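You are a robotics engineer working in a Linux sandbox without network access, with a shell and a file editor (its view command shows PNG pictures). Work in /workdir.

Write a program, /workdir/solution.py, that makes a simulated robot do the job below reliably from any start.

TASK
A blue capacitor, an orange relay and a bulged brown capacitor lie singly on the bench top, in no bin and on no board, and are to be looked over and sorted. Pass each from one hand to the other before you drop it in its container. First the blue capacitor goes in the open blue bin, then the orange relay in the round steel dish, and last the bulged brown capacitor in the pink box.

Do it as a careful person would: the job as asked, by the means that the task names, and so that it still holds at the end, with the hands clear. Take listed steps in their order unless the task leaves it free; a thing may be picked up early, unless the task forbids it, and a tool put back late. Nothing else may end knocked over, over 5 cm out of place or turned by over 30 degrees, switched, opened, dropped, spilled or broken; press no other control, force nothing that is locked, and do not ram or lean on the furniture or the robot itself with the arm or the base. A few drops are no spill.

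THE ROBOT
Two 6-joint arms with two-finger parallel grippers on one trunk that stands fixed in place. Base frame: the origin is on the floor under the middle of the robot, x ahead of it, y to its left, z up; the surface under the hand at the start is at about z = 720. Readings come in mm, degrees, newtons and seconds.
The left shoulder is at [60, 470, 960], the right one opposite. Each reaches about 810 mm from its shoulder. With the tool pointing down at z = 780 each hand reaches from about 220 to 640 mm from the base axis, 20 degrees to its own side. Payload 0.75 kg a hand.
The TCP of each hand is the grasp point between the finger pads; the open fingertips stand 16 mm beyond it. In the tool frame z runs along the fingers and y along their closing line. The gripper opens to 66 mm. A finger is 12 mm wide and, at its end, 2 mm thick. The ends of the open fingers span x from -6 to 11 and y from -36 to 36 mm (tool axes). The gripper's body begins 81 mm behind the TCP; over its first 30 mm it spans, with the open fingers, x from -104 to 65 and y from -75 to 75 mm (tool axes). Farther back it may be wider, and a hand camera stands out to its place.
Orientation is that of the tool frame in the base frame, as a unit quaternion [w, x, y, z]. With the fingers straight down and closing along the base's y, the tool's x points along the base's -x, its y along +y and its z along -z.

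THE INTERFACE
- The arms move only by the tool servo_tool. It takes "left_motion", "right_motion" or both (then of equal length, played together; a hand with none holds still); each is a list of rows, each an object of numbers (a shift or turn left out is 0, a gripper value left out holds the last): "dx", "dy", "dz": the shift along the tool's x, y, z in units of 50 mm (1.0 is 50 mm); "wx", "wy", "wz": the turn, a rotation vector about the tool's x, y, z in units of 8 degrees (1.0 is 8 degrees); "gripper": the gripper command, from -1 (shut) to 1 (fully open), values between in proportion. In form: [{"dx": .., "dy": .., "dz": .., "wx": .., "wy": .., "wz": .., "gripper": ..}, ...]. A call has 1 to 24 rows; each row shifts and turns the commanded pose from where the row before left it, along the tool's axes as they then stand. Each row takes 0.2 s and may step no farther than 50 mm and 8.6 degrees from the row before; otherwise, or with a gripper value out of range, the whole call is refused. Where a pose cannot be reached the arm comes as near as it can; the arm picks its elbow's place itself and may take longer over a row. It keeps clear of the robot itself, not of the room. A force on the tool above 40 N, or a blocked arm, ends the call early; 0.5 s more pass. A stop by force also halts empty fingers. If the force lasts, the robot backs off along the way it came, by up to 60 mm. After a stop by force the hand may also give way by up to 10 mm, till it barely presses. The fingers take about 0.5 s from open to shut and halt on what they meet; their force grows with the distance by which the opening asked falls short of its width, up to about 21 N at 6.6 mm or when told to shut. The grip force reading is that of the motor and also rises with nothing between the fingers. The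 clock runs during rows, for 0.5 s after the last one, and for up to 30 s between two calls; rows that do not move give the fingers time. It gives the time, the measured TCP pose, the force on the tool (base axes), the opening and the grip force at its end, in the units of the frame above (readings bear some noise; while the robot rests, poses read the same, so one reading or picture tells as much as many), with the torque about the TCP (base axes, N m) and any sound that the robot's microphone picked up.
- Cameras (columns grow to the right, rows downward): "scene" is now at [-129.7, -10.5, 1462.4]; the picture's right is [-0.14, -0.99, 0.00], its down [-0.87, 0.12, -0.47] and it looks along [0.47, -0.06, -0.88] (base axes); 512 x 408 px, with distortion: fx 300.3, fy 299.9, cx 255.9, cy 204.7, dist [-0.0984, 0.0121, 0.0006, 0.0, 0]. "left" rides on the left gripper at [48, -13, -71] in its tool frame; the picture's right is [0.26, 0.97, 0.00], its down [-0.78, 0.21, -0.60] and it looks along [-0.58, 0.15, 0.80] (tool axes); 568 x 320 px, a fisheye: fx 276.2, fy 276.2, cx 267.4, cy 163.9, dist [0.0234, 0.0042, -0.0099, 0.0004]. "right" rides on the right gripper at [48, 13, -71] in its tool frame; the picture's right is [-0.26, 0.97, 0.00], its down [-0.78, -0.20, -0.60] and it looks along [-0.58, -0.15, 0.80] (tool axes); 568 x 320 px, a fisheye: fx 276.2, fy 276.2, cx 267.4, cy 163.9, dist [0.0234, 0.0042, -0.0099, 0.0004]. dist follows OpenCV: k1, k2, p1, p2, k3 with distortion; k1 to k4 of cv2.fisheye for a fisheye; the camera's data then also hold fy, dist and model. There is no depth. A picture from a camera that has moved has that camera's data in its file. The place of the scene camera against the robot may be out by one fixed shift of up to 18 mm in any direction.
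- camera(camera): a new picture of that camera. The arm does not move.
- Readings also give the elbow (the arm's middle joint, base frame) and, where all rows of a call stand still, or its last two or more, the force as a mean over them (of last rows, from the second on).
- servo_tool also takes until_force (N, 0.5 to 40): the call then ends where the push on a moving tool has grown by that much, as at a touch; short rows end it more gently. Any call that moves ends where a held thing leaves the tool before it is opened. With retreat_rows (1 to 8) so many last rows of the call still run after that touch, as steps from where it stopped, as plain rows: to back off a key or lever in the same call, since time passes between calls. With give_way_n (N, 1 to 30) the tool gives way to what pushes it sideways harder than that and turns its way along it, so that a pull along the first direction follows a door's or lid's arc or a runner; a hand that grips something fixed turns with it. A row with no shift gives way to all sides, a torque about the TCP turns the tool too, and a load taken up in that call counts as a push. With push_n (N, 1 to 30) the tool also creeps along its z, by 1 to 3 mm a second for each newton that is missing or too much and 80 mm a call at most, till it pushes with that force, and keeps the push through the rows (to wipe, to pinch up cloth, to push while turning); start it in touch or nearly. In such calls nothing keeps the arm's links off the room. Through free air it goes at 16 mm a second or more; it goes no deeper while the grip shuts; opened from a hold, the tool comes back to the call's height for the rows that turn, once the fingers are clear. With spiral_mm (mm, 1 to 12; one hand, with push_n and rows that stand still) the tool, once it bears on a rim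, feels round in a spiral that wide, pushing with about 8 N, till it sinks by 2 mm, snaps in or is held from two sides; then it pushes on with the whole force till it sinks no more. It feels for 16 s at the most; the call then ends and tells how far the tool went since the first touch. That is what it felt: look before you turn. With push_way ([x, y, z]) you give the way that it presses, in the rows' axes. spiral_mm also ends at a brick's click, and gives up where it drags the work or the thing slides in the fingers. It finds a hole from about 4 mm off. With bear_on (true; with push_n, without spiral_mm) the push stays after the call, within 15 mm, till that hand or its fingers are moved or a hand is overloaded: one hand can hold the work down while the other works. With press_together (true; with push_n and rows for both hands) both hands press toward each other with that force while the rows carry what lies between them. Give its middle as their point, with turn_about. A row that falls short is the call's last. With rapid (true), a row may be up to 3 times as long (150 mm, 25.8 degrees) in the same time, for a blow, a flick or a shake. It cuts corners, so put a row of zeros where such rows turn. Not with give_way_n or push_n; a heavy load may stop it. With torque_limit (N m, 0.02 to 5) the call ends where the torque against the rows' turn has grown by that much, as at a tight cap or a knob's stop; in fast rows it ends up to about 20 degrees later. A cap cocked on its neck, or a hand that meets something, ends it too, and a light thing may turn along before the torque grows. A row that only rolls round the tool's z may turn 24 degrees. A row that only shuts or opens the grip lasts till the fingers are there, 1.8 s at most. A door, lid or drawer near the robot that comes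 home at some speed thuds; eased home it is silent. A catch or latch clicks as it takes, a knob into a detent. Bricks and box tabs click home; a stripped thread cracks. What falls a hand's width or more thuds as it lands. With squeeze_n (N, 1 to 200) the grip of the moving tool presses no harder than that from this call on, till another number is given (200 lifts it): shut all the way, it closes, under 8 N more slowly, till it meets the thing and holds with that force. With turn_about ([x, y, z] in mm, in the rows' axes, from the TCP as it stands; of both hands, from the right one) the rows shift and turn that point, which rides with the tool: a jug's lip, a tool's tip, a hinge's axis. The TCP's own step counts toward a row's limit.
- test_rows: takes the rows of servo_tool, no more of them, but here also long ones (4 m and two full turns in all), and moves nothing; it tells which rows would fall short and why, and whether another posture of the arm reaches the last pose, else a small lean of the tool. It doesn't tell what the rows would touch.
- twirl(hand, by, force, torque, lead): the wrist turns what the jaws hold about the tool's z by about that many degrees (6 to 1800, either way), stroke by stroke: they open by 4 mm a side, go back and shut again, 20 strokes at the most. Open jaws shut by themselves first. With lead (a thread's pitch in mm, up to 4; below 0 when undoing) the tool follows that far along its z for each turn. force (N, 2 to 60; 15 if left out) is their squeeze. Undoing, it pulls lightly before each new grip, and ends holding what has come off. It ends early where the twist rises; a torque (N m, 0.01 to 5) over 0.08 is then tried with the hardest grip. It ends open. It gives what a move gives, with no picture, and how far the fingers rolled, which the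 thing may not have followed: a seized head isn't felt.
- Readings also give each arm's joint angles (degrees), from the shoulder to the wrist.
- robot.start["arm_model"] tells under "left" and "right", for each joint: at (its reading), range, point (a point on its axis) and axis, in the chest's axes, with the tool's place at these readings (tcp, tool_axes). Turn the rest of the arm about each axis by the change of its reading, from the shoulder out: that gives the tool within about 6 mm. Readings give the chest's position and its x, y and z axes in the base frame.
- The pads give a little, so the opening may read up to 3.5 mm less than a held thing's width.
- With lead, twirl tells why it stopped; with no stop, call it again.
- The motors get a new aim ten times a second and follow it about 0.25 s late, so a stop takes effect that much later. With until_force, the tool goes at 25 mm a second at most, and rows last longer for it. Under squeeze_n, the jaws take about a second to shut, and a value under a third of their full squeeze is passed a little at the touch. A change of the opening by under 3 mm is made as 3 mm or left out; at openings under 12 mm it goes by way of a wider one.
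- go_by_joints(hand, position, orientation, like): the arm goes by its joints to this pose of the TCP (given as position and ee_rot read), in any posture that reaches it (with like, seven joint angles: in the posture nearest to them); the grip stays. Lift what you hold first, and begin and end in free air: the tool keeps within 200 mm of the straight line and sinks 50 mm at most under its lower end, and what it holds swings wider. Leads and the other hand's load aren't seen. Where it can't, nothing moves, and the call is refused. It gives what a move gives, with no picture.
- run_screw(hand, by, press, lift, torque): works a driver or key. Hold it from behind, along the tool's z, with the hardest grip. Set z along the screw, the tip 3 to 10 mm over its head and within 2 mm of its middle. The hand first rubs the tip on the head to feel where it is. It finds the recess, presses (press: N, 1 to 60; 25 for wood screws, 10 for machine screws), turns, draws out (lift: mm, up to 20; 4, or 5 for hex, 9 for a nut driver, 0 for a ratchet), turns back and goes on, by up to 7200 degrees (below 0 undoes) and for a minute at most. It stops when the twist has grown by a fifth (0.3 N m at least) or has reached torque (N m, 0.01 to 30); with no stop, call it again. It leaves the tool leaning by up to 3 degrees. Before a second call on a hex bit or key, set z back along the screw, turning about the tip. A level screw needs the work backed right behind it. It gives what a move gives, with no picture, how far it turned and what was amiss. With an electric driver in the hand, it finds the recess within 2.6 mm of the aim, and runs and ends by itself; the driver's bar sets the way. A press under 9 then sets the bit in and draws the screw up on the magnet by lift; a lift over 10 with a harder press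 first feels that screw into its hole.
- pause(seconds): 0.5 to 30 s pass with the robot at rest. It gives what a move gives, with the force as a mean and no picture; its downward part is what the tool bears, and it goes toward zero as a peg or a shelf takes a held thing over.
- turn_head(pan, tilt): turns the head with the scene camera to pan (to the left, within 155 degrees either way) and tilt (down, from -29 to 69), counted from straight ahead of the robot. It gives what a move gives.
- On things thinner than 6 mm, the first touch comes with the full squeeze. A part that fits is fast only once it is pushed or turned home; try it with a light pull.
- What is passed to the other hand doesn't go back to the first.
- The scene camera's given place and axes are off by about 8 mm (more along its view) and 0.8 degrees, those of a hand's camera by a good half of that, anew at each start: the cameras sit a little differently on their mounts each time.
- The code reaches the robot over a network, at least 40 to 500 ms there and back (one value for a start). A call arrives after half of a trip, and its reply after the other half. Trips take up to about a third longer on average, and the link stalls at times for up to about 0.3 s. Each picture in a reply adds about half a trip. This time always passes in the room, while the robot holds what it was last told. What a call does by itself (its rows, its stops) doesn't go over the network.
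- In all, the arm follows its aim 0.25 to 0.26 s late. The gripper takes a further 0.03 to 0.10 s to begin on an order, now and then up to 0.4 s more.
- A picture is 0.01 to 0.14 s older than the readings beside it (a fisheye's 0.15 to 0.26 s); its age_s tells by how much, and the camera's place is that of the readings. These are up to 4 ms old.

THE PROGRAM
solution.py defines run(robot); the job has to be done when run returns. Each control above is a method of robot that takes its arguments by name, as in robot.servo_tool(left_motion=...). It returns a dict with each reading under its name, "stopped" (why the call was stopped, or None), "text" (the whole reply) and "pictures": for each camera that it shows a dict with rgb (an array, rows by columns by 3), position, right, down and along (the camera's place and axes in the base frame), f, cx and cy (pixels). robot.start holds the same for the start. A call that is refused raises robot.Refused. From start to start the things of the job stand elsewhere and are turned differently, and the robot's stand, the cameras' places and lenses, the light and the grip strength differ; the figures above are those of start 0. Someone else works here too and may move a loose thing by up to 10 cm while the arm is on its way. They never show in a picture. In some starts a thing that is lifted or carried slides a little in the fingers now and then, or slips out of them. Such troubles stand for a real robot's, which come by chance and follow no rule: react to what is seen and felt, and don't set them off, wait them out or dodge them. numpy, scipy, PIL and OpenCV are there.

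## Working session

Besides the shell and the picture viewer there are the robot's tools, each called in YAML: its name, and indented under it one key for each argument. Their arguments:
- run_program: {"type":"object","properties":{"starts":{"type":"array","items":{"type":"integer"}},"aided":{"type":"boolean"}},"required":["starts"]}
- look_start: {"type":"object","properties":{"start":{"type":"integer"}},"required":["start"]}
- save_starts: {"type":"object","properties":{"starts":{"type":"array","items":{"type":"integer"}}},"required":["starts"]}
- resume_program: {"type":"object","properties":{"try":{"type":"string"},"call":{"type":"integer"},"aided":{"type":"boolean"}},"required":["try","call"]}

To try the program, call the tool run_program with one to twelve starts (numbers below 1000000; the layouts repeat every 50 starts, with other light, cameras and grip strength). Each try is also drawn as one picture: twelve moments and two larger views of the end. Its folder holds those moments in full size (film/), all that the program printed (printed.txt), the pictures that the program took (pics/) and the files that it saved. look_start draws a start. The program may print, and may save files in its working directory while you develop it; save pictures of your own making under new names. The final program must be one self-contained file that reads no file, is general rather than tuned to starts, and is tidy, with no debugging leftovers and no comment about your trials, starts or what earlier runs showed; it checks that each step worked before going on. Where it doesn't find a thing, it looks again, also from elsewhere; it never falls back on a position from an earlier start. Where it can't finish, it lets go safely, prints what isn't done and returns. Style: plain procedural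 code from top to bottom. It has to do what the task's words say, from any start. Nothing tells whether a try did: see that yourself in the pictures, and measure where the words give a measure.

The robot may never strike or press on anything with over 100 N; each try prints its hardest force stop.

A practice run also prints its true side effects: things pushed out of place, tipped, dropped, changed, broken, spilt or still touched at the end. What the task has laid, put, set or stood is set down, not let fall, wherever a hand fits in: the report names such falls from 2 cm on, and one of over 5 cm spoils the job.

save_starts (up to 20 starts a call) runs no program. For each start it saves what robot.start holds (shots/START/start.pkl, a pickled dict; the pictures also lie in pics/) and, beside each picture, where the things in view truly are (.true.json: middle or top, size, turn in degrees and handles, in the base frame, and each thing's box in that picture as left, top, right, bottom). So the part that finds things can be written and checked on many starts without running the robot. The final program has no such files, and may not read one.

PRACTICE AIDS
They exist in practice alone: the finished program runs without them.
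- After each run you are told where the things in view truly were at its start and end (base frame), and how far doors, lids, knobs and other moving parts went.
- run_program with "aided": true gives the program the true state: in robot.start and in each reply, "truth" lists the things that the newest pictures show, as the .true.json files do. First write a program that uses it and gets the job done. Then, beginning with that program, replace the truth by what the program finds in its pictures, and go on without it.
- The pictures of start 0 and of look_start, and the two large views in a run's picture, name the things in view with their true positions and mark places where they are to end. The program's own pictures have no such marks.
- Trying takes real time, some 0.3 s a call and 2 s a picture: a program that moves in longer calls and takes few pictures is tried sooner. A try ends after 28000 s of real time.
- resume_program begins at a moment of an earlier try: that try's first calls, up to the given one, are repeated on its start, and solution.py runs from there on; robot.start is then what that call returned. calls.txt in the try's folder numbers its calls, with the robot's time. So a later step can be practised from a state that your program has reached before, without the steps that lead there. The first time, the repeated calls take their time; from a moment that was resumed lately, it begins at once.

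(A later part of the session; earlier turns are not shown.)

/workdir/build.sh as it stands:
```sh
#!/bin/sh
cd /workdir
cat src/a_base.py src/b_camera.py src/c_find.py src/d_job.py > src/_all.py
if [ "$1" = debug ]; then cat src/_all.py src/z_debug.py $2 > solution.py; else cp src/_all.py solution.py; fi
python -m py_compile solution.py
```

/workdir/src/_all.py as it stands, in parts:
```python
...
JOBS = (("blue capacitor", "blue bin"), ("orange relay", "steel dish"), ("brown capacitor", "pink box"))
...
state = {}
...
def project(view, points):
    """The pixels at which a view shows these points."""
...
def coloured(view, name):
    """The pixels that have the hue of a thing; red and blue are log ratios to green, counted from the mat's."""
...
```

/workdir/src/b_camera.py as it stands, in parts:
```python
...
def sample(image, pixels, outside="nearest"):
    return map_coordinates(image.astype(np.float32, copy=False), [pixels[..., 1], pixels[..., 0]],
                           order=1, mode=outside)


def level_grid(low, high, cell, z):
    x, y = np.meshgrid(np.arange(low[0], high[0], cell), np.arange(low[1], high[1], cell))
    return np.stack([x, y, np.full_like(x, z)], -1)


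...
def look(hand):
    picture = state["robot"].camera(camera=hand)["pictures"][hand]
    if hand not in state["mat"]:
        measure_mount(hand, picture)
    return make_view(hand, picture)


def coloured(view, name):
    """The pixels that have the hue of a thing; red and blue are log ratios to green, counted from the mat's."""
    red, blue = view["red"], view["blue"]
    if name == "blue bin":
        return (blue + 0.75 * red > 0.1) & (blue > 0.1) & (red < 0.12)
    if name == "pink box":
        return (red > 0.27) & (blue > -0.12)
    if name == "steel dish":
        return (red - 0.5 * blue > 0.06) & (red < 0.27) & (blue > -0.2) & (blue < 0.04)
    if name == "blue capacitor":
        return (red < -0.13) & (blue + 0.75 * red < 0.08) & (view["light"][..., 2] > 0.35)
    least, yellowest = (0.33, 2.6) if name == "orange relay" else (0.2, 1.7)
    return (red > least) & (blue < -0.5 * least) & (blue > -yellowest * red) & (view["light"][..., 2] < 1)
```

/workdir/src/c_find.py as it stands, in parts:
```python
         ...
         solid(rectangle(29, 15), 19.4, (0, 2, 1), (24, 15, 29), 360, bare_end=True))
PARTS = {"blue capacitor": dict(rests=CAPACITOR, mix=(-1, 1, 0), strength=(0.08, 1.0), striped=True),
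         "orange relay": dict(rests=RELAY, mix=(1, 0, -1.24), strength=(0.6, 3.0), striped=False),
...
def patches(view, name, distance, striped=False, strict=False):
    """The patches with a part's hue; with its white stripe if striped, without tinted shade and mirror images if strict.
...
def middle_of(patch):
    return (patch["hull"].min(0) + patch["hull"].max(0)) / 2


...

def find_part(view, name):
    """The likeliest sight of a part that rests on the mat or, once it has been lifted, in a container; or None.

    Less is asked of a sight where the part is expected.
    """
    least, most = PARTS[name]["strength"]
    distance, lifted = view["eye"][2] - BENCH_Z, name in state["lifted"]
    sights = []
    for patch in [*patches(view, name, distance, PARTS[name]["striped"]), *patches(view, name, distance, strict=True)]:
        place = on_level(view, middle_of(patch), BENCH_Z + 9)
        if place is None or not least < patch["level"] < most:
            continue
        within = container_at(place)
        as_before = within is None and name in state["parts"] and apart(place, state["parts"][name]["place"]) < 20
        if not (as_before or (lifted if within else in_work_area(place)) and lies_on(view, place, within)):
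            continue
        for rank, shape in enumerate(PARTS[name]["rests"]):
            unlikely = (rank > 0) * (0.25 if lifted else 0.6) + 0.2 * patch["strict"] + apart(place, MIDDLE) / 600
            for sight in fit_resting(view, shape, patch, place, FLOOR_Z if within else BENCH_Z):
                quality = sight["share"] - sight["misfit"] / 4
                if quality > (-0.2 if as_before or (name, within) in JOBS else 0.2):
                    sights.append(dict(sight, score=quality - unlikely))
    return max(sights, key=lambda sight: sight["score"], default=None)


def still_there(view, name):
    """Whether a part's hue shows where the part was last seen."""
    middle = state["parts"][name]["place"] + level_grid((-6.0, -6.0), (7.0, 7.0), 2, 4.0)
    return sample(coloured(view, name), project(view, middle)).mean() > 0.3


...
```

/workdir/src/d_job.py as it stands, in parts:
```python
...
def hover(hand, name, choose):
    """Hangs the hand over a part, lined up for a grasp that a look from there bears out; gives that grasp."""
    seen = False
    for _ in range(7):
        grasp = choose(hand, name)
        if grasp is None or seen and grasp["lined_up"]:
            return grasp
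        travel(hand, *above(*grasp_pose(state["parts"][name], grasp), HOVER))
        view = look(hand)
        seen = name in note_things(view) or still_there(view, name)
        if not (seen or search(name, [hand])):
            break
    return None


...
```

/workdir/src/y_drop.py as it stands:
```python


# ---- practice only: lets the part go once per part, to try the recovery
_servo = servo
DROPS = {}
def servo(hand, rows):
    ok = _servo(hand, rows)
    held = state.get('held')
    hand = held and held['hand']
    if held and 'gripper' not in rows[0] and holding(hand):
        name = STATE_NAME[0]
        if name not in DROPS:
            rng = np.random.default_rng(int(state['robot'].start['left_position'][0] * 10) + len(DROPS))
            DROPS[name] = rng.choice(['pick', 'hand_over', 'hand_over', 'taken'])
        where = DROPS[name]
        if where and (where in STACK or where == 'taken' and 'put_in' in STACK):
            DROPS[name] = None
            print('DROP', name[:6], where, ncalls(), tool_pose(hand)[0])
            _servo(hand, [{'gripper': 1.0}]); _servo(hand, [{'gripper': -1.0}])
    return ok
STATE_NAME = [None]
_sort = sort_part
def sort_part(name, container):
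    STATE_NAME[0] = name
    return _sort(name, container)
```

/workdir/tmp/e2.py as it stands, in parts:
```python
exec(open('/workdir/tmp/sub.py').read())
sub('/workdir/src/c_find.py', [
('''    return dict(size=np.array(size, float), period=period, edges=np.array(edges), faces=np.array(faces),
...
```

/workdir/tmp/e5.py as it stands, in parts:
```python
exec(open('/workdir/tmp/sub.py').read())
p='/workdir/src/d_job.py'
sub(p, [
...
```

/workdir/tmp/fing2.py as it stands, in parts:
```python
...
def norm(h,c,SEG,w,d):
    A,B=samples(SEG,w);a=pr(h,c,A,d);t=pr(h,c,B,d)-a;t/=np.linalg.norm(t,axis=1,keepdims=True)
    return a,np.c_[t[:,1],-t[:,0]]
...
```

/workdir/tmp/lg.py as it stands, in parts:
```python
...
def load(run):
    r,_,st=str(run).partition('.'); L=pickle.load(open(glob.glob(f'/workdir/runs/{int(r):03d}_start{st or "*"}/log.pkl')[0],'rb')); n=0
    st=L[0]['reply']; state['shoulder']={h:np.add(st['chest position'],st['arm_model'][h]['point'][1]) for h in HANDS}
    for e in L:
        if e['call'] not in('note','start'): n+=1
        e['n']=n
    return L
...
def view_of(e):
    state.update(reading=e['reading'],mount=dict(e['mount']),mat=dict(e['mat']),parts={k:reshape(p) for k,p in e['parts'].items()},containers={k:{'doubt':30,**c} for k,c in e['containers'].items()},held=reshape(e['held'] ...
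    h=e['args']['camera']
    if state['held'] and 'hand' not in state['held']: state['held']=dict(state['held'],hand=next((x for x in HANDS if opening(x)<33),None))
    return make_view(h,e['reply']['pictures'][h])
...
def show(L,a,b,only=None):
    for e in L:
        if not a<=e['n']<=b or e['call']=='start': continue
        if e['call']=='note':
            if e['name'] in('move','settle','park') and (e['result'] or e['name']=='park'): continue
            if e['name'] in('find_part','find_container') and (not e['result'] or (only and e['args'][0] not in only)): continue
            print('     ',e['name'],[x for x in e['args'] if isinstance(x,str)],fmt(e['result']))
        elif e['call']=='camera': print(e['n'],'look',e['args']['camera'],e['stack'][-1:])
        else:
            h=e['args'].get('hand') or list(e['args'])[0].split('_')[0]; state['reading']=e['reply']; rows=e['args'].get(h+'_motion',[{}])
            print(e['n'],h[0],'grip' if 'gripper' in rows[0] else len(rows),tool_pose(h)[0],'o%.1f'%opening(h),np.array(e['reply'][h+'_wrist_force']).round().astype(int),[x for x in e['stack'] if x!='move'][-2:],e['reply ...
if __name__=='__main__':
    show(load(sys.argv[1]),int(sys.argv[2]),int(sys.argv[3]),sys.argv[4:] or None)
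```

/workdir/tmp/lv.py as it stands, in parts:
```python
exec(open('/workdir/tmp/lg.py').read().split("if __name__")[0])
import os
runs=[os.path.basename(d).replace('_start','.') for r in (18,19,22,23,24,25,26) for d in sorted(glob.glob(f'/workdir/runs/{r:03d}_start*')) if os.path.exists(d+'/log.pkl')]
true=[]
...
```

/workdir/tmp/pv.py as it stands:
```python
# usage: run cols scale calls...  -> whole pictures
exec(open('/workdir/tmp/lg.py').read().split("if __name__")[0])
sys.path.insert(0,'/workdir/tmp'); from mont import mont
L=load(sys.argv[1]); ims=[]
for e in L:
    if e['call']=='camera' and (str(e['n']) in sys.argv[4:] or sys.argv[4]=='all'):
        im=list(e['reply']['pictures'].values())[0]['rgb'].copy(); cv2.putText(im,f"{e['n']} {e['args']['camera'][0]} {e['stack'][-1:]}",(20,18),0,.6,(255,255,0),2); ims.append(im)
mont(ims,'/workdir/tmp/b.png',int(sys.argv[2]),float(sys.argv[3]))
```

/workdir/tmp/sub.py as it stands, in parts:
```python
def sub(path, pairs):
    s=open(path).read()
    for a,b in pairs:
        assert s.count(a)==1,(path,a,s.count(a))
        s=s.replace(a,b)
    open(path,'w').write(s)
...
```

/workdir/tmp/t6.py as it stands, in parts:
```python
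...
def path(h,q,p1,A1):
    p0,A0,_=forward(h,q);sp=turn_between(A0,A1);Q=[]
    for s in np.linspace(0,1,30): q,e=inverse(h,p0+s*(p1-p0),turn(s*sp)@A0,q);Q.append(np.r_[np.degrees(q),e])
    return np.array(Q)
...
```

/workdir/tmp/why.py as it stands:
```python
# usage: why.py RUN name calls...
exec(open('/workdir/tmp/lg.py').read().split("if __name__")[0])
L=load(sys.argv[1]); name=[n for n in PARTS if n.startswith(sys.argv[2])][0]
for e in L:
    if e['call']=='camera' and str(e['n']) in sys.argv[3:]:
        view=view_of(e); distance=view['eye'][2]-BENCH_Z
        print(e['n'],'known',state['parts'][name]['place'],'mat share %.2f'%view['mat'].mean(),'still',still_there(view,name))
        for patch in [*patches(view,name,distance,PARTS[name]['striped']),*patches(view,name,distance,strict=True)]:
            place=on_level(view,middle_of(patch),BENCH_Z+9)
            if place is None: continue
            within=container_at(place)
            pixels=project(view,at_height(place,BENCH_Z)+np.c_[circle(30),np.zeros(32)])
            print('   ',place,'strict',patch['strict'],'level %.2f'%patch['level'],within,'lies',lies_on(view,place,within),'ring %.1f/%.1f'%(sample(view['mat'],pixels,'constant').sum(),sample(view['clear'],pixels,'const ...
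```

View /workdir/tmp/b.png

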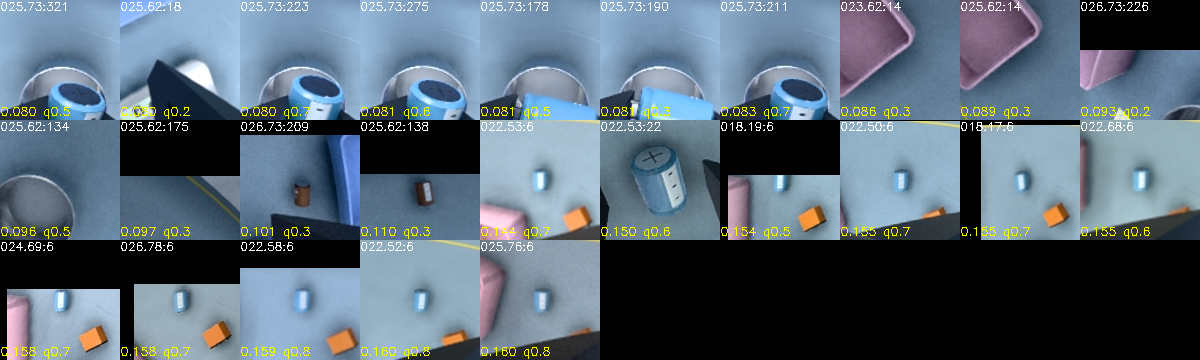

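```bash
cd /workdir && cat > tmp/sp.py <<'E'
exec(open('/workdir/tmp/lg.py').read().split("if __name__")[0])
import os
runs=[os.path.basename(d).replace('_start','.') for r in (18,19,22,23,24,25,26) for d in sorted(glob.glob(f'/workdir/runs/{r:03d}_start*')) if os.path.exists(d+'/log.pkl')]
rows=[]; out=[]
for run in runs:
    L=load(run); cam=None
    for e in L:
        if e['call']=='camera': cam=e
        if e['call']=='note' and e['name']=='find_part' and e['result'] and e['args'][0][:2]=='bl' and cam['n']<330:
            name=e['args'][0]; s=e['result']; far=s['place'][0]>520
            if not far and np.random.rand()>.35: continue
            v=view_of(cam); q=project(v,s['place'])
            for p in patches(v,name,v['eye'][2]-720,True):
                if np.linalg.norm(middle_of(p)-q)<15 and p['level']>.12:
                    m=np.zeros(v['red'].shape,np.uint8); cv2.fillConvexPoly(m,p['hull'].astype(np.int32),1); m=(m>0)&coloured(v,name)
                    if m.any(): rows.append((round(float(np.median(v['blue'][m])),3),round(float(np.median(v['red'][m])),2),run,cam['n'],bool(far)))
            if far:
                im=cv2.copyMakeBorder(v['rgb'],60,60,60,60,0); x,y=q.astype(int); out.append(cv2.resize(im[max(y,0):max(y,0)+120,max(x,0):max(x,0)+120].copy(),(240,240)))
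rows.sort(); print(len(rows)); print(*rows[:14],sep='\n'); print([r for r in rows if r[-1]])
cv2.imwrite('/workdir/tmp/b.png',np.hstack(out)[...,::-1])
E
python tmp/sp.py
```

```text
195
(-0.6, -0.5, '026.74', 144, True)
(-0.591, -0.47, '026.74', 144, True)
(-0.511, -0.38, '026.74', 204, True)
(-0.49, -0.46, '022.55', 127, True)
(0.076, -0.21, '025.73', 6, False)
(0.077, -0.25, '025.73', 160, False)
(0.08, -0.2, '024.67', 6, False)
(0.087, -0.19, '023.57', 6, False)
(0.087, -0.18, '024.66', 6, False)
(0.089, -0.19, '022.50', 6, False)
(0.09, -0.22, '019.27', 6, False)
(0.09, -0.18, '022.52', 6, False)
(0.09, -0.18, '022.58', 6, False)
(0.091, -0.19, '025.72', 8, False)
[(-0.6, -0.5, '026.74', 144, True), (-0.591, -0.47, '026.74', 144, True), (-0.511, -0.38, '026.74', 204, True), (-0.49, -0.46, '022.55', 127, True)]
```

View /workdir/tmp/b.png

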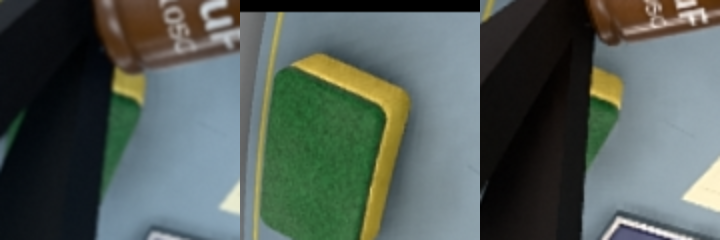

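```bash
cd /workdir && python - <<'E'
exec(open('/workdir/tmp/sub.py').read())
sub('/workdir/src/b_camera.py',[
('''return (red < -0.13) & (blue + 0.75 * red < 0.08) & (view''','''return (red < -0.13) & (blue > -0.15) & (blue + 0.75 * red < 0.08) & (view''')])
sub('/workdir/src/c_find.py',[
('strength=(0.08, 1.0)','strength=(0.12, 1.0)'),
('''def find_part(view, name):
''','''def find_part(view, name, enough=0.2):
'''),
('''    Less is asked of a sight where the part is expected.
''','''    The quality that is enough for a sight at the part's last place may be set lower than elsewhere.
'''),
('''                if quality > (-0.2 if as_before or (name, within) in JOBS else 0.2):
                    sights.append(dict(sight, score=quality - unlikely))
''','''                if quality > (enough if as_before else -0.2 if (name, within) in JOBS else 0.2):
                    sights.append(dict(sight, quality=quality, score=quality - unlikely))
'''),
('''def still_there(view, name):
    """Whether a part's hue shows where the part was last seen."""
    middle = state["parts"][name]["place"] + level_grid((-6.0, -6.0), (7.0, 7.0), 2, 4.0)
    return sample(coloured(view, name), project(view, middle)).mean() > 0.3
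''','''def seen_again(view, name, enough):
    """Remembers a new sight of a part; tells whether there is one, or at least the part's hue at its last place."""
    sight = find_part(view, name, enough)
    if sight:
        state["parts"][name] = sight
        return True
    middle = state["parts"][name]["place"] + level_grid((-6.0, -6.0), (7.0, 7.0), 2, 4.0)
    return sample(coloured(view, name), project(view, middle)).mean() > 0.3
'''),
])
sub('/workdir/src/d_job.py',[
('or still_there(view, name)\n        if not (seen','or seen_again(view, name, -0.2)\n        if not (seen'),
('''        view = look(hand)
        part = find_part(view, name) or still_there(view, name) and state["parts"][name]
        if not part:
            return False
        state["parts"][name] = part
''','''        if not seen_again(look(hand), name, min(0.2, state["parts"][name].get("quality", 0) - 0.3)):
            return False
        part = state["parts"][name]
'''),
])
E
sed -i "s/still_there(view,name)/seen_again(view,name,9)/" tmp/why.py
./build.sh debug src/y_drop.py; grep -n still_there src/*.py
```

```text
(no output)
```

run_program:
  starts: [103,104,105,106,107,108,109,110]

```text
start 103: the program ran to its end; ended at 360 s after 226 calls; force stops 0; side effects: none; picture: runs/027_start103/film.png
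truly, at the start (base frame, mm): blue capacitor middle [326.0, -110.0, 729.0], turned -90.0 degrees; blue parts bin middle [341.0, 186.0, 745.0], turned -110.0 degrees; orange relay middle [370.0, -56.0, 727.0], turned -60.0 degrees; steel dish middle [471.0, -65.0, 745.0], turned -6.0 degrees; bulged brown capacitor middle [306.0, 0.0, 729.0], turned -90.0 degrees; pink antistatic box middle [424.0, -191.0, 745.0], turned 178.0 degrees; board brush middle [560.0, 80.0, 736.0], turned 0.0 degrees; parts scale tare button middle [554.0, 185.0, 739.0], slid to -0.0 (shut 0.0, open 2.0); flux remover spray button middle [670.0, 85.0, 862.0], slid to -0.0 (shut 0.0, open 3.0); flux remover can middle [670.0, 85.0, 785.0], turned -90.0 degrees; job card middle [590.0, -80.0, 720.0], turned -93.0 degrees; parts scale middle [640.0, 240.0, 729.0], turned -90.0 degrees; sponge middle [580.0, -260.0, 736.0]
truly, at the end (base frame, mm): blue capacitor middle [342.0, 185.0, 733.0], turned -136.0 degrees; blue parts bin middle [341.0, 187.0, 745.0], turned -110.0 degrees; orange relay middle [468.0, -68.0, 731.0], turned 46.0 degrees; steel dish middle [471.0, -65.0, 745.0], turned -6.0 degrees; bulged brown capacitor middle [405.0, -208.0, 733.0], turned -141.0 degrees; pink antistatic box middle [424.0, -191.0, 745.0], turned 178.0 degrees; blue wiping cloth middle [482.0, -642.0, 801.0], its own corners [[360.0, -516.0, 801.0], [355.0, -755.0, 802.0], [597.0, -762.0, 801.0], [601.0, -523.0, 801.0]], 100% lying open; sponge middle [580.0, -260.0, 736.0]; parts scale tare button middle [554.0, 185.0, 739.0], slid to -0.0 (shut 0.0, open 2.0); red control board middle [575.0, 560.0, 727.0], turned -90.0 degrees; parts scale middle [640.0, 240.0, 729.0], turned -90.0 degrees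; top cabinet drawer middle [474.0, -640.0, 670.0], slid to 0.0 (shut 0.0, open 420.0); green start button middle [697.0, 390.0, 752.0], slid to -0.0 (shut 0.0, open 3.0); board brush middle [560.0, 80.0, 736.0], turned 0.0 degrees
truly, parts that move: parts scale tare button slides from 0 (shut) to 2 (open) mm: -0 at the start, -0 to -0 on the way, -0 at the end; flux remover spray button slides from 0 (shut) to 3 (open) mm: -0 at the start, -0 to -0 on the way, -0 at the end; green start button slides from 0 (shut) to 3 (open) mm: -0 at the start, -0 to -0 on the way, -0 at the end; top cabinet drawer slides from 0 (shut) to 420 (open) mm: 0 at the start, 0 to 0 on the way, 0 at the end; label printer switch turns from 0 (shut) to 60 (open) degrees: 0 at the start, 0 to 0 on the way, 0 at the end; print button slides from 0 (shut) to 3 (open) mm: -0 at the start, -0 to -0 on the way, -0 at the end
DROP blue c taken 50 [367.2 -15.  861.9]
F put_in ['left', 'blue c', 'blue b'] ['sort_part'] 59
The blue capacitor is in the blue bin.
DROP orange taken 122 [379.5 -26.9 872.9]
F put_in ['right', 'orange', 'steel '] ['sort_part'] 129
The orange relay is in the steel dish.
DROP brown  pick 172 [304.7  -4.8 818.2]
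F pick ['left', 'brown '] ['sort_part'] 174
F settle ['left'] ['descend'] 183
The brown capacitor is in the pink box.
calls 226 t 360.2

start 104: the program ran to its end; ended at 407 s after 232 calls; force stops 0; side effects: none; picture: runs/027_start104/film.png
truly, at the start (base frame, mm): blue capacitor middle [326.0, -60.0, 729.0], turned -90.0 degrees; blue parts bin middle [324.0, 177.0, 745.0], turned -170.0 degrees; orange relay middle [370.0, -6.0, 727.0], turned -60.0 degrees; steel dish middle [470.0, -30.0, 745.0], turned 28.0 degrees; bulged brown capacitor middle [306.0, 50.0, 729.0], turned -90.0 degrees; pink antistatic box middle [297.0, -168.0, 745.0], turned 91.0 degrees; board brush middle [560.0, 130.0, 736.0], turned 0.0 degrees; sponge middle [580.0, -210.0, 736.0]; parts scale tare button middle [554.0, 235.0, 739.0], slid to -0.0 (shut 0.0, open 2.0); flux remover spray button middle [670.0, 135.0, 862.0], slid to -0.0 (shut 0.0, open 3.0); job card middle [590.0, -30.0, 720.0], turned -93.0 degrees; flux remover can middle [670.0, 135.0, 785.0], turned -90.0 degrees; blue ink pad middle [690.0, -85.0, 726.0], turned -90.0 degrees
truly, at the end (base frame, mm): blue capacitor middle [385.0, 164.0, 733.0], turned -43.0 degrees; blue parts bin middle [385.0, 164.0, 745.0], turned -168.0 degrees; orange relay middle [470.0, -22.0, 731.0], turned -37.0 degrees; steel dish middle [464.0, -31.0, 745.0], turned 31.0 degrees; bulged brown capacitor middle [295.0, -170.0, 733.0], turned 143.0 degrees; pink antistatic box middle [297.0, -168.0, 745.0], turned 91.0 degrees; blue wiping cloth middle [482.0, -592.0, 801.0], its own corners [[360.0, -466.0, 801.0], [355.0, -705.0, 802.0], [597.0, -712.0, 801.0], [601.0, -473.0, 801.0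]], 100% lying open; sponge middle [580.0, -210.0, 736.0]; top cabinet drawer middle [474.0, -590.0, 670.0], slid to 0.0 (shut 0.0, open 420.0); parts scale middle [640.0, 290.0, 729.0], turned -90.0 degrees; board brush middle [560.0, 130.0, 736.0], turned 0.0 degrees; red control board middle [575.0, 610.0, 727.0], turned -90.0 degrees
truly, parts that move: parts scale tare button slides from 0 (shut) to 2 (open) mm: -0 at the start, -0 to -0 on the way, -0 at the end; flux remover spray button slides from 0 (shut) to 3 (open) mm: -0 at the start, -0 to -0 on the way, -0 at the end; green start button slides from 0 (shut) to 3 (open) mm: -0 at the start, -0 to -0 on the way, -0 at the end; top cabinet drawer slides from 0 (shut) to 420 (open) mm: 0 at the start, 0 to 0 on the way, 0 at the end; label printer switch turns from 0 (shut) to 60 (open) degrees: 0 at the start, 0 to 0 on the way, 0 at the end; print button slides from 0 (shut) to 3 (open) mm: -0 at the start, -0 to -0 on the way, -0 at the end; label printer lid turns from 0 (shut) to 100 (open) degrees: -0 at the start, -0 to -0 on the way, -0 at the end
DROP blue c taken 51 [370.3  45.8 861.5]
F put_in ['left', 'blue c', 'blue b'] ['sort_part'] 58
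The blue capacitor is in the blue bin.
DROP orange pick 109 [363.4  -3.  815.9]
F pick ['left', 'orange'] ['sort_part'] 111
The orange relay is in the steel dish.
DROP brown  taken 197 [345.7   3.4 874. ]
F put_in ['right', 'brown ', 'pink b'] ['sort_part'] 204
The brown capacitor is in the pink box.
calls 232 t 407.0

start 105: the program ran to its end; ended at 401 s after 215 calls; force stops 0; side effects: none; picture: runs/027_start105/film.png
truly, at the start (base frame, mm): blue capacitor middle [326.0, -60.0, 729.0], turned -90.0 degrees; blue parts bin middle [333.0, 195.0, 745.0], turned 171.0 degrees; orange relay middle [370.0, -6.0, 727.0], turned -60.0 degrees; steel dish middle [469.0, -50.0, 745.0], turned 122.0 degrees; bulged brown capacitor middle [306.0, 50.0, 729.0], turned -90.0 degrees; pink antistatic box middle [378.0, -207.0, 745.0], turned -10.0 degrees; board brush middle [560.0, 130.0, 736.0], turned 0.0 degrees; flux remover spray button middle [670.0, 135.0, 862.0], slid to -0.0 (shut 0.0, open 3.0); parts scale tare button middle [554.0, 235.0, 739.0], slid to -0.0 (shut 0.0, open 2.0); flux remover can middle [670.0, 135.0, 785.0], turned -90.0 degrees; job card middle [590.0, -30.0, 720.0], turned -93.0 degrees; sponge middle [580.0, -210.0, 736.0]
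truly, at the end (base frame, mm): blue capacitor middle [332.0, 193.0, 733.0], turned -137.0 degrees; blue parts bin middle [333.0, 195.0, 745.0], turned 171.0 degrees; orange relay middle [468.0, 39.0, 731.0], turned 46.0 degrees; steel dish middle [455.0, 25.0, 745.0], turned 126.0 degrees; bulged brown capacitor middle [381.0, -207.0, 733.0], turned -52.0 degrees; pink antistatic box middle [378.0, -207.0, 745.0], turned -10.0 degrees; blue wiping cloth middle [482.0, -592.0, 801.0], its own corners [[359.0, -466.0, 801.0], [355.0, -705.0, 802.0], [596.0, -712.0, 801.0], [601.0, -473.0, 801.0]], 100% lying open; sponge middle [580.0, -210.0, 736.0]; top cabinet drawer middle [474.0, -590.0, 670.0], slid to 0.0 (shut 0.0, open 420.0); parts scale middle [640.0, 290.0, 729.0], turned -90.0 degrees; board brush middle [560.0, 130.0, 736.0], turned 0.0 degrees; red control board middle [575.0, 610.0, 727.0], turned -90.0 degrees
truly, parts that move: flux remover spray button slides from 0 (shut) to 3 (open) mm: -0 at the start, -0 to -0 on the way, -0 at the end; parts scale tare button slides from 0 (shut) to 2 (open) mm: -0 at the start, -0 to -0 on the way, -0 at the end; top cabinet drawer slides from 0 (shut) to 420 (open) mm: 0 at the start, 0 to 0 on the way, 0 at the end; label printer switch turns from 0 (shut) to 60 (open) degrees: 0 at the start, 0 to 0 on the way, 0 at the end; green start button slides from 0 (shut) to 3 (open) mm: -0 at the start, -0 to -0 on the way, -0 at the end; print button slides from 0 (shut) to 3 (open) mm: -0 at the start, -0 to -0 on the way, -0 at the end; label printer lid turns from 0 (shut) to 100 (open) degrees: -0 at the start, -0 to -0 on the way, -0 at the end
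DROP blue c taken 45 [390.5  36.  881.8]
F put_in ['left', 'blue c', 'blue b'] ['sort_part'] 52
The blue capacitor is in the blue bin.
DROP orange hand_over 100 [368.8  -5.6 822.8]
F hand_over ['left', 'orange'] ['sort_part'] 103
The orange relay is in the steel dish.
DROP brown  taken 179 [319.6  18.8 866.3]
F put_in ['right', 'brown ', 'pink b'] ['sort_part'] 186
The brown capacitor is in the pink box.
calls 215 t 400.9

start 106: the program ran to its end; ended at 483 s after 233 calls; force stops 0; side effects: none; picture: runs/027_start106/film.png
truly, at the start (base frame, mm): blue capacitor middle [326.0, -110.0, 729.0], turned -90.0 degrees; blue parts bin middle [365.0, 196.0, 745.0], turned 145.0 degrees; orange relay middle [370.0, -56.0, 727.0], turned -60.0 degrees; steel dish middle [479.0, -76.0, 745.0], turned -84.0 degrees; bulged brown capacitor middle [306.0, 0.0, 729.0], turned -90.0 degrees; pink antistatic box middle [398.0, -218.0, 745.0], turned 115.0 degrees; parts scale tare button middle [554.0, 185.0, 739.0], slid to -0.0 (shut 0.0, open 2.0); board brush middle [560.0, 80.0, 736.0], turned 0.0 degrees; flux remover spray button middle [670.0, 85.0, 862.0], slid to -0.0 (shut 0.0, open 3.0); flux remover can middle [670.0, 85.0, 785.0], turned -90.0 degrees; parts scale middle [640.0, 240.0, 729.0], turned -90.0 degrees
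truly, at the end (base frame, mm): blue capacitor middle [324.0, 234.0, 733.0], turned 136.0 degrees; blue parts bin middle [365.0, 196.0, 745.0], turned 145.0 degrees; orange relay middle [482.0, -77.0, 731.0], turned -46.0 degrees; steel dish middle [481.0, -78.0, 745.0], turned -85.0 degrees; bulged brown capacitor middle [403.0, -221.0, 733.0], turned -54.0 degrees; pink antistatic box middle [398.0, -218.0, 745.0], turned 115.0 degrees; blue wiping cloth middle [482.0, -642.0, 801.0], its own corners [[359.0, -516.0, 801.0], [355.0, -755.0, 802.0], [596.0, -762.0, 801.0], [601.0, -523.0, 801.0]], 100% lying open; sponge middle [580.0, -260.0, 736.0]; blue capacitor middle [587.0, 535.0, 742.0], turned -90.0 degrees; red control board middle [575.0, 560.0, 727.0], turned -90.0 degrees; parts scale middle [640.0, 240.0, 729.0], turned -90.0 degrees; top cabinet drawer middle [474.0, -640.0, 670.0], slid to 0.0 (shut 0.0, open 420.0); board brush middle [560.0, 80.0, 736.0], turned 0.0 degrees
truly, parts that move: parts scale tare button slides from 0 (shut) to 2 (open) mm: -0 at the start, -0 to -0 on the way, -0 at the end; flux remover spray button slides from 0 (shut) to 3 (open) mm: -0 at the start, -0 to -0 on the way, -0 at the end; green start button slides from 0 (shut) to 3 (open) mm: -0 at the start, -0 to -0 on the way, -0 at the end; top cabinet drawer slides from 0 (shut) to 420 (open) mm: 0 at the start, 0 to 0 on the way, 0 at the end; label printer switch turns from 0 (shut) to 60 (open) degrees: 0 at the start, 0 to 0 on the way, 0 at the end; print button slides from 0 (shut) to 3 (open) mm: -0 at the start, -0 to -0 on the way, -0 at the end
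DROP blue c hand_over 33 [ 323.3 -108.   823.6]
F hand_over ['right', 'blue c'] ['sort_part'] 36
The blue capacitor is in the blue bin.
DROP orange hand_over 102 [357.4 -33.9 818.8]
F hand_over ['left', 'orange'] ['sort_part'] 105
F descend ['left', 'orange'] ['pick'] 116
The orange relay is in the steel dish.
DROP brown  taken 198 [312.7  14.8 862.1]
F put_in ['right', 'brown ', 'pink b'] ['sort_part'] 205
The brown capacitor is in the pink box.
calls 233 t 483.2

start 107: the program ran to its end; ended at 340 s after 208 calls; force stops 0; side effects: relay on the floor; picture: runs/027_start107/film.png
truly, at the start (base frame, mm): blue capacitor middle [326.0, -60.0, 729.0], turned -90.0 degrees; blue parts bin middle [330.0, 222.0, 745.0], turned 53.0 degrees; orange relay middle [370.0, -6.0, 727.0], turned -60.0 degrees; steel dish middle [498.0, -38.0, 745.0], turned -85.0 degrees; bulged brown capacitor middle [306.0, 50.0, 729.0], turned -90.0 degrees; pink antistatic box middle [411.0, -187.0, 745.0], turned -19.0 degrees; sponge middle [580.0, -210.0, 736.0]; job card middle [590.0, -30.0, 720.0], turned -93.0 degrees; blue ink pad middle [690.0, -85.0, 726.0], turned -90.0 degrees; flux remover spray button middle [670.0, 135.0, 862.0], slid to -0.0 (shut 0.0, open 3.0); board brush middle [560.0, 130.0, 736.0], turned 0.0 degrees; tub lid middle [750.0, -210.0, 776.0], turned -90.0 degrees; parts scale tare button middle [554.0, 235.0, 739.0], slid to -0.0 (shut 0.0, open 2.0); parts tub middle [750.0, -210.0, 749.0], turned -90.0 degrees; print button middle [750.0, 7.0, 784.0], slid to -0.0 (shut 0.0, open 3.0); flux remover can middle [670.0, 135.0, 785.0], turned -90.0 degrees
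truly, at the end (base frame, mm): blue capacitor middle [328.0, 221.0, 733.0], turned -137.0 degrees; blue parts bin middle [330.0, 222.0, 745.0], turned 53.0 degrees; steel dish middle [499.0, -38.0, 745.0], turned -84.0 degrees; bulged brown capacitor middle [306.0, 50.0, 729.0], turned -90.0 degrees; pink antistatic box middle [410.0, -189.0, 745.0], turned -20.0 degrees; blue wiping cloth middle [482.0, -592.0, 801.0], its own corners [[359.0, -466.0, 801.0], [355.0, -705.0, 802.0], [596.0, -712.0, 801.0], [601.0, -473.0, 801.0]], 100% lying open; parts scale tare button middle [554.0, 235.0, 739.0], slid to -0.0 (shut 0.0, open 2.0); sponge middle [580.0, -210.0, 736.0]; top cabinet drawer middle [474.0, -590.0, 670.0], slid to 0.0 (shut 0.0, open 420.0); parts scale middle [640.0, 290.0, 729.0], turned -90.0 degrees; board brush middle [560.0, 130.0, 736.0], turned 0.0 degrees; red control board middle [575.0, 610.0, 727.0], turned -90.0 degrees; flux remover spray button middle [670.0, 135.0, 862.0], slid to -0.0 (shut 0.0, open 3.0)
truly, parts that move: flux remover spray button slides from 0 (shut) to 3 (open) mm: -0 at the start, -0 to -0 on the way, -0 at the end; parts scale tare button slides from 0 (shut) to 2 (open) mm: -0 at the start, -0 to -0 on the way, -0 at the end; print button slides from 0 (shut) to 3 (open) mm: -0 at the start, -0 to -0 on the way, -0 at the end; top cabinet drawer slides from 0 (shut) to 420 (open) mm: 0 at the start, 0 to 0 on the way, 0 at the end; label printer switch turns from 0 (shut) to 60 (open) degrees: 0 at the start, 0 to 0 on the way, 0 at the end; green start button slides from 0 (shut) to 3 (open) mm: -0 at the start, -0 to -0 on the way, -0 at the end
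DROP blue c taken 51 [353.4 -78.1 873.9]
F put_in ['left', 'blue c', 'blue b'] ['sort_part'] 58
F hover ['left', 'blue c'] ['pick'] 72
The blue capacitor is in the blue bin.
DROP orange taken 155 [332.2  -6.7 862.7]
F put_in ['right', 'orange', 'steel '] ['sort_part'] 162
F search ['orange'] ['sort_part'] 206
Not done: the orange relay is not known to be in the steel dish.
Not done: the brown capacitor is not known to be in the pink box.
calls 208 t 339.6

start 108: the program ran to its end; ended at 354 s after 206 calls; force stops 0; side effects: none; picture: runs/027_start108/film.png
truly, at the start (base frame, mm): blue capacitor middle [276.0, -60.0, 729.0], turned -90.0 degrees; blue parts bin middle [319.0, 295.0, 745.0], turned 72.0 degrees; orange relay middle [320.0, -6.0, 727.0], turned -60.0 degrees; steel dish middle [415.0, 8.0, 745.0], turned 18.0 degrees; bulged brown capacitor middle [256.0, 50.0, 729.0], turned -90.0 degrees; pink antistatic box middle [318.0, -226.0, 745.0], turned -16.0 degrees; sponge middle [530.0, -210.0, 736.0]; job card middle [540.0, -30.0, 720.0], turned -93.0 degrees; flux remover spray button middle [620.0, 135.0, 862.0], slid to -0.0 (shut 0.0, open 3.0); parts scale tare button middle [504.0, 235.0, 739.0], slid to -0.0 (shut 0.0, open 2.0); board brush middle [510.0, 130.0, 736.0], turned 0.0 degrees; blue ink pad middle [640.0, -85.0, 726.0], turned -90.0 degrees; flux remover can middle [620.0, 135.0, 785.0], turned -90.0 degrees; tub lid middle [700.0, -210.0, 776.0], turned -90.0 degrees
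truly, at the end (base frame, mm): blue capacitor middle [302.0, 302.0, 733.0], turned 144.0 degrees; blue parts bin middle [319.0, 295.0, 745.0], turned 72.0 degrees; orange relay middle [422.0, 5.0, 731.0], turned 127.0 degrees; steel dish middle [415.0, 8.0, 745.0], turned 18.0 degrees; bulged brown capacitor middle [308.0, -231.0, 733.0], turned 48.0 degrees; pink antistatic box middle [313.0, -223.0, 745.0], turned -16.0 degrees; blue wiping cloth middle [432.0, -592.0, 801.0], its own corners [[310.0, -466.0, 801.0], [305.0, -705.0, 802.0], [547.0, -712.0, 801.0], [551.0, -473.0, 801.0]], 100% lying open; sponge middle [530.0, -210.0, 736.0]; parts scale middle [590.0, 290.0, 729.0], turned -90.0 degrees; top cabinet drawer middle [424.0, -590.0, 670.0], slid to 0.0 (shut 0.0, open 420.0); board brush middle [510.0, 130.0, 736.0], turned 0.0 degrees; red control board middle [525.0, 610.0, 727.0], turned -90.0 degrees; flux remover spray button middle [620.0, 135.0, 862.0], slid to -0.0 (shut 0.0, open 3.0); red bottle cap middle [720.0, -420.0, 943.0], turned -90.0 degrees; cleaner bottle middle [720.0, -420.0, 874.0], turned -90.0 degrees; flux remover can middle [620.0, 135.0, 785.0], turned -90.0 degrees
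truly, parts that move: flux remover spray button slides from 0 (shut) to 3 (open) mm: -0 at the start, -0 to -0 on the way, -0 at the end; parts scale tare button slides from 0 (shut) to 2 (open) mm: -0 at the start, -0 to -0 on the way, -0 at the end; green start button slides from 0 (shut) to 3 (open) mm: -0 at the start, -0 to -0 on the way, -0 at the end; top cabinet drawer slides from 0 (shut) to 420 (open) mm: 0 at the start, 0 to 0 on the way, 0 at the end; label printer switch turns from 0 (shut) to 60 (open) degrees: 0 at the start, 0 to 0 on the way, 0 at the end; print button slides from 0 (shut) to 3 (open) mm: -0 at the start, -0 to -0 on the way, -0 at the end
DROP blue c hand_over 32 [280.  -55.5 822.4]
F hand_over ['right', 'blue c'] ['sort_part'] 35
The blue capacitor is in the blue bin.
DROP orange pick 96 [312.2  -6.8 817.9]
F pick ['right', 'orange'] ['sort_part'] 98
The orange relay is in the steel dish.
DROP brown  hand_over 159 [276.7  51.8 823.8]
F hand_over ['left', 'brown '] ['sort_part'] 162
The brown capacitor is in the pink box.
calls 206 t 354.1

start 109: the program ran to its end; ended at 405 s after 221 calls; force stops 1, the hardest at 40 N; side effects: none; picture: runs/027_start109/film.png
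truly, at the start (base frame, mm): blue capacitor middle [276.0, -110.0, 729.0], turned -90.0 degrees; blue parts bin middle [312.0, 158.0, 745.0], turned 120.0 degrees; orange relay middle [320.0, -56.0, 727.0], turned -60.0 degrees; steel dish middle [410.0, -53.0, 745.0], turned 88.0 degrees; bulged brown capacitor middle [256.0, 0.0, 729.0], turned -90.0 degrees; pink antistatic box middle [360.0, -265.0, 745.0], turned 91.0 degrees; board brush middle [510.0, 80.0, 736.0], turned 0.0 degrees; flux remover spray button middle [620.0, 85.0, 862.0], slid to -0.0 (shut 0.0, open 3.0); sponge middle [530.0, -260.0, 736.0]; parts scale tare button middle [504.0, 185.0, 739.0], slid to -0.0 (shut 0.0, open 2.0); job card middle [540.0, -80.0, 720.0], turned -93.0 degrees; flux remover can middle [620.0, 85.0, 785.0], turned -90.0 degrees
truly, at the end (base frame, mm): blue capacitor middle [304.0, 176.0, 733.0], turned 132.0 degrees; blue parts bin middle [312.0, 158.0, 745.0], turned 120.0 degrees; orange relay middle [405.0, -51.0, 731.0], turned 55.0 degrees; steel dish middle [408.0, -52.0, 745.0], turned 89.0 degrees; bulged brown capacitor middle [355.0, -267.0, 733.0], turned -48.0 degrees; pink antistatic box middle [360.0, -265.0, 745.0], turned 91.0 degrees; sponge middle [530.0, -260.0, 736.0]; blue wiping cloth middle [432.0, -642.0, 801.0], its own corners [[309.0, -516.0, 801.0], [305.0, -755.0, 802.0], [546.0, -762.0, 801.0], [551.0, -523.0, 801.0]], 100% lying open; blue capacitor middle [537.0, 535.0, 742.0], turned -90.0 degrees; red control board middle [525.0, 560.0, 727.0], turned -90.0 degrees; parts scale middle [590.0, 240.0, 729.0], turned -90.0 degrees; top cabinet drawer middle [424.0, -640.0, 670.0], slid to 0.0 (shut 0.0, open 420.0); board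 brush middle [510.0, 80.0, 736.0], turned 0.0 degrees; red bottle cap middle [720.0, -470.0, 943.0], turned -90.0 degrees; flux remover spray button middle [620.0, 85.0, 862.0], slid to -0.0 (shut 0.0, open 3.0); cleaner bottle middle [720.0, -470.0, 874.0], turned -90.0 degrees
truly, parts that move: flux remover spray button slides from 0 (shut) to 3 (open) mm: -0 at the start, -0 to -0 on the way, -0 at the end; parts scale tare button slides from 0 (shut) to 2 (open) mm: -0 at the start, -0 to -0 on the way, -0 at the end; board tester switch turns from 0 (shut) to 60 (open) degrees: 0 at the start, 0 to 0 on the way, 0 at the end; top cabinet drawer slides from 0 (shut) to 420 (open) mm: 0 at the start, 0 to 0 on the way, 0 at the end; label printer switch turns from 0 (shut) to 60 (open) degrees: 0 at the start, 0 to 0 on the way, 0 at the end; green start button slides from 0 (shut) to 3 (open) mm: -0 at the start, -0 to -0 on the way, -0 at the end; print button slides from 0 (shut) to 3 (open) mm: -0 at the start, -0 to -0 on the way, -0 at the end
DROP blue c pick 32 [ 282.2 -113.3  824.1]
F pick ['right', 'blue c'] ['sort_part'] 34
The blue capacitor is in the blue bin.
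DROP orange hand_over 94 [292.7 -63.2 822.6]
STOP 97 ['sort_part', 'hand_over', 'move'] (left hand): the force on the tool passed its
F move ['left'] ['hand_over'] 97
F descend ['left', 'orange'] ['pick'] 108
The orange relay is in the steel dish.
DROP brown  hand_over 171 [263.6  11.  822.7]
F hand_over ['left', 'brown '] ['sort_part'] 174
The brown capacitor is in the pink box.
calls 221 t 404.6

start 110: the program ran to its end; ended at 1116 s after 622 calls; force stops 0; side effects: none; picture: runs/027_start110/film.png
truly, at the start (base frame, mm): blue capacitor middle [276.0, -110.0, 729.0], turned -90.0 degrees; blue parts bin middle [346.0, 170.0, 745.0], turned -102.0 degrees; orange relay middle [320.0, -56.0, 727.0], turned -60.0 degrees; steel dish middle [410.0, -56.0, 745.0], turned 91.0 degrees; bulged brown capacitor middle [256.0, 0.0, 729.0], turned -90.0 degrees; pink antistatic box middle [390.0, -217.0, 745.0], turned -134.0 degrees; sponge middle [530.0, -260.0, 736.0]; flux remover spray button middle [620.0, 85.0, 862.0], slid to -0.0 (shut 0.0, open 3.0); job card middle [540.0, -80.0, 720.0], turned -93.0 degrees; board brush middle [510.0, 80.0, 736.0], turned 0.0 degrees; parts scale tare button middle [504.0, 185.0, 739.0], slid to -0.0 (shut 0.0, open 2.0); flux remover can middle [620.0, 85.0, 785.0], turned -90.0 degrees; blue ink pad middle [640.0, -135.0, 726.0], turned -90.0 degrees
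truly, at the end (base frame, mm): blue capacitor middle [345.0, 170.0, 733.0], turned 133.0 degrees; blue parts bin middle [346.0, 170.0, 745.0], turned -102.0 degrees; orange relay middle [410.0, -55.0, 731.0], turned -34.0 degrees; steel dish middle [405.0, -57.0, 745.0], turned 94.0 degrees; bulged brown capacitor middle [301.0, -1.0, 734.0], turned -107.0 degrees; pink antistatic box middle [390.0, -217.0, 745.0], turned -134.0 degrees; parts scale tare button middle [504.0, 185.0, 739.0], slid to -0.0 (shut 0.0, open 2.0); board brush middle [510.0, 80.0, 736.0], turned 0.0 degrees; flux remover spray button middle [620.0, 85.0, 862.0], slid to -0.0 (shut 0.0, open 3.0); flux remover can middle [620.0, 85.0, 785.0], turned -90.0 degrees; parts scale middle [590.0, 240.0, 729.0], turned -90.0 degrees; sponge middle [530.0, -260.0, 736.0]; blue wiping cloth middle [432.0, -642.0, 801.0], its own corners [[310.0, -516.0, 801.0], [305.0, -755.0, 802.0], [547.0, -762.0, 801.0], [551.0, -523.0, 801.0]], 100% lying open; job card middle [540.0, -80.0, 720.0], turned -93.0 degrees; label printer switch middle [700.0, 13.0, 789.0], turned to 0.0 degrees (shut 0.0, open 60.0); top cabinet drawer middle [424.0, -640.0, 670.0], slid to 0.0 (shut 0.0, open 420.0)
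truly, parts that move: flux remover spray button slides from 0 (shut) to 3 (open) mm: -0 at the start, -0 to -0 on the way, -0 at the end; parts scale tare button slides from 0 (shut) to 2 (open) mm: -0 at the start, -0 to -0 on the way, -0 at the end; board tester switch turns from 0 (shut) to 60 (open) degrees: 0 at the start, 0 to 0 on the way, 0 at the end; top cabinet drawer slides from 0 (shut) to 420 (open) mm: 0 at the start, 0 to 0 on the way, 0 at the end; label printer switch turns from 0 (shut) to 60 (open) degrees: 0 at the start, 0 to 0 on the way, 0 at the end; green start button slides from 0 (shut) to 3 (open) mm: -0 at the start, -0 to -0 on the way, -0 at the end; print button slides from 0 (shut) to 3 (open) mm: -0 at the start, -0 to -0 on the way, -0 at the end
DROP blue c hand_over 34 [ 274.6 -108.7  822.8]
F hand_over ['right', 'blue c'] ['sort_part'] 37
The blue capacitor is in the blue bin.
DROP orange hand_over 103 [293.4 -25.  822.7]
F hand_over ['left', 'orange'] ['sort_part'] 106
The orange relay is in the steel dish.
DROP brown  hand_over 172 [272.3  -5.7 823.3]
F hand_over ['left', 'brown '] ['sort_part'] 175
F hover ['left', 'brown '] ['pick'] 340
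F hover ['left', 'brown '] ['pick'] 506
^^^^^^^^^^^^^^^^^^^^^^^^^^^^^^^^^^^^^^^^^^^^^
  File "solution.py", line 1298, in servo
    ok = _servo(hand, rows)
  File "solution.py", line 178, in servo
    state["reading"] = state["robot"].servo_tool(**{hand + "_motion": rows})
                       ~~~~~~~~~~~~~~~~~~~~~~~~~^^^^^^^^^^^^^^^^^^^^^^^^^^^^
  File "solution.py", line 1249, in g
    if len(LOG) > 2500: raise RuntimeError('too many calls')
                        ^^^^^^^^^^^^^^^^^^^^^^^^^^^^^^^^^^^^
RuntimeError: too many calls

calls 622 t 1116.0
```

```bash
cd /workdir && python tmp/lg.py 27.110 176 215 "brown capacitor" | cut -c1-125 | grep -v "^[0-9]* [lr] " | head -50; python tmp/pv.py 27.110 2 1.0 $(python tmp/lg.py 27.110 176 200 | grep look | cut -d' ' -f1 | head -6)
```

```text
180 look left ['search']
182 look left ['search']
184 look left ['search']
186 look left ['search']
188 look left ['search']
190 look left ['search']
192 look left ['search']
194 look left ['search']
196 look left ['search']
      find_part ['brown capacitor'] [313.8 -28.8 729. ] y-73 [28 18 18] s0.81 m1.4 L0.00
      search ['brown capacitor'] True
      choose_grasp ['left', 'brown capacitor'] y17 t-6 w28+18 sk0 c-9 
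199 look left ['hover']
202 look left ['search']
204 look left ['search']
206 look left ['search']
208 look left ['search']
210 look left ['search']
212 look left ['search']
214 look left ['search']
```

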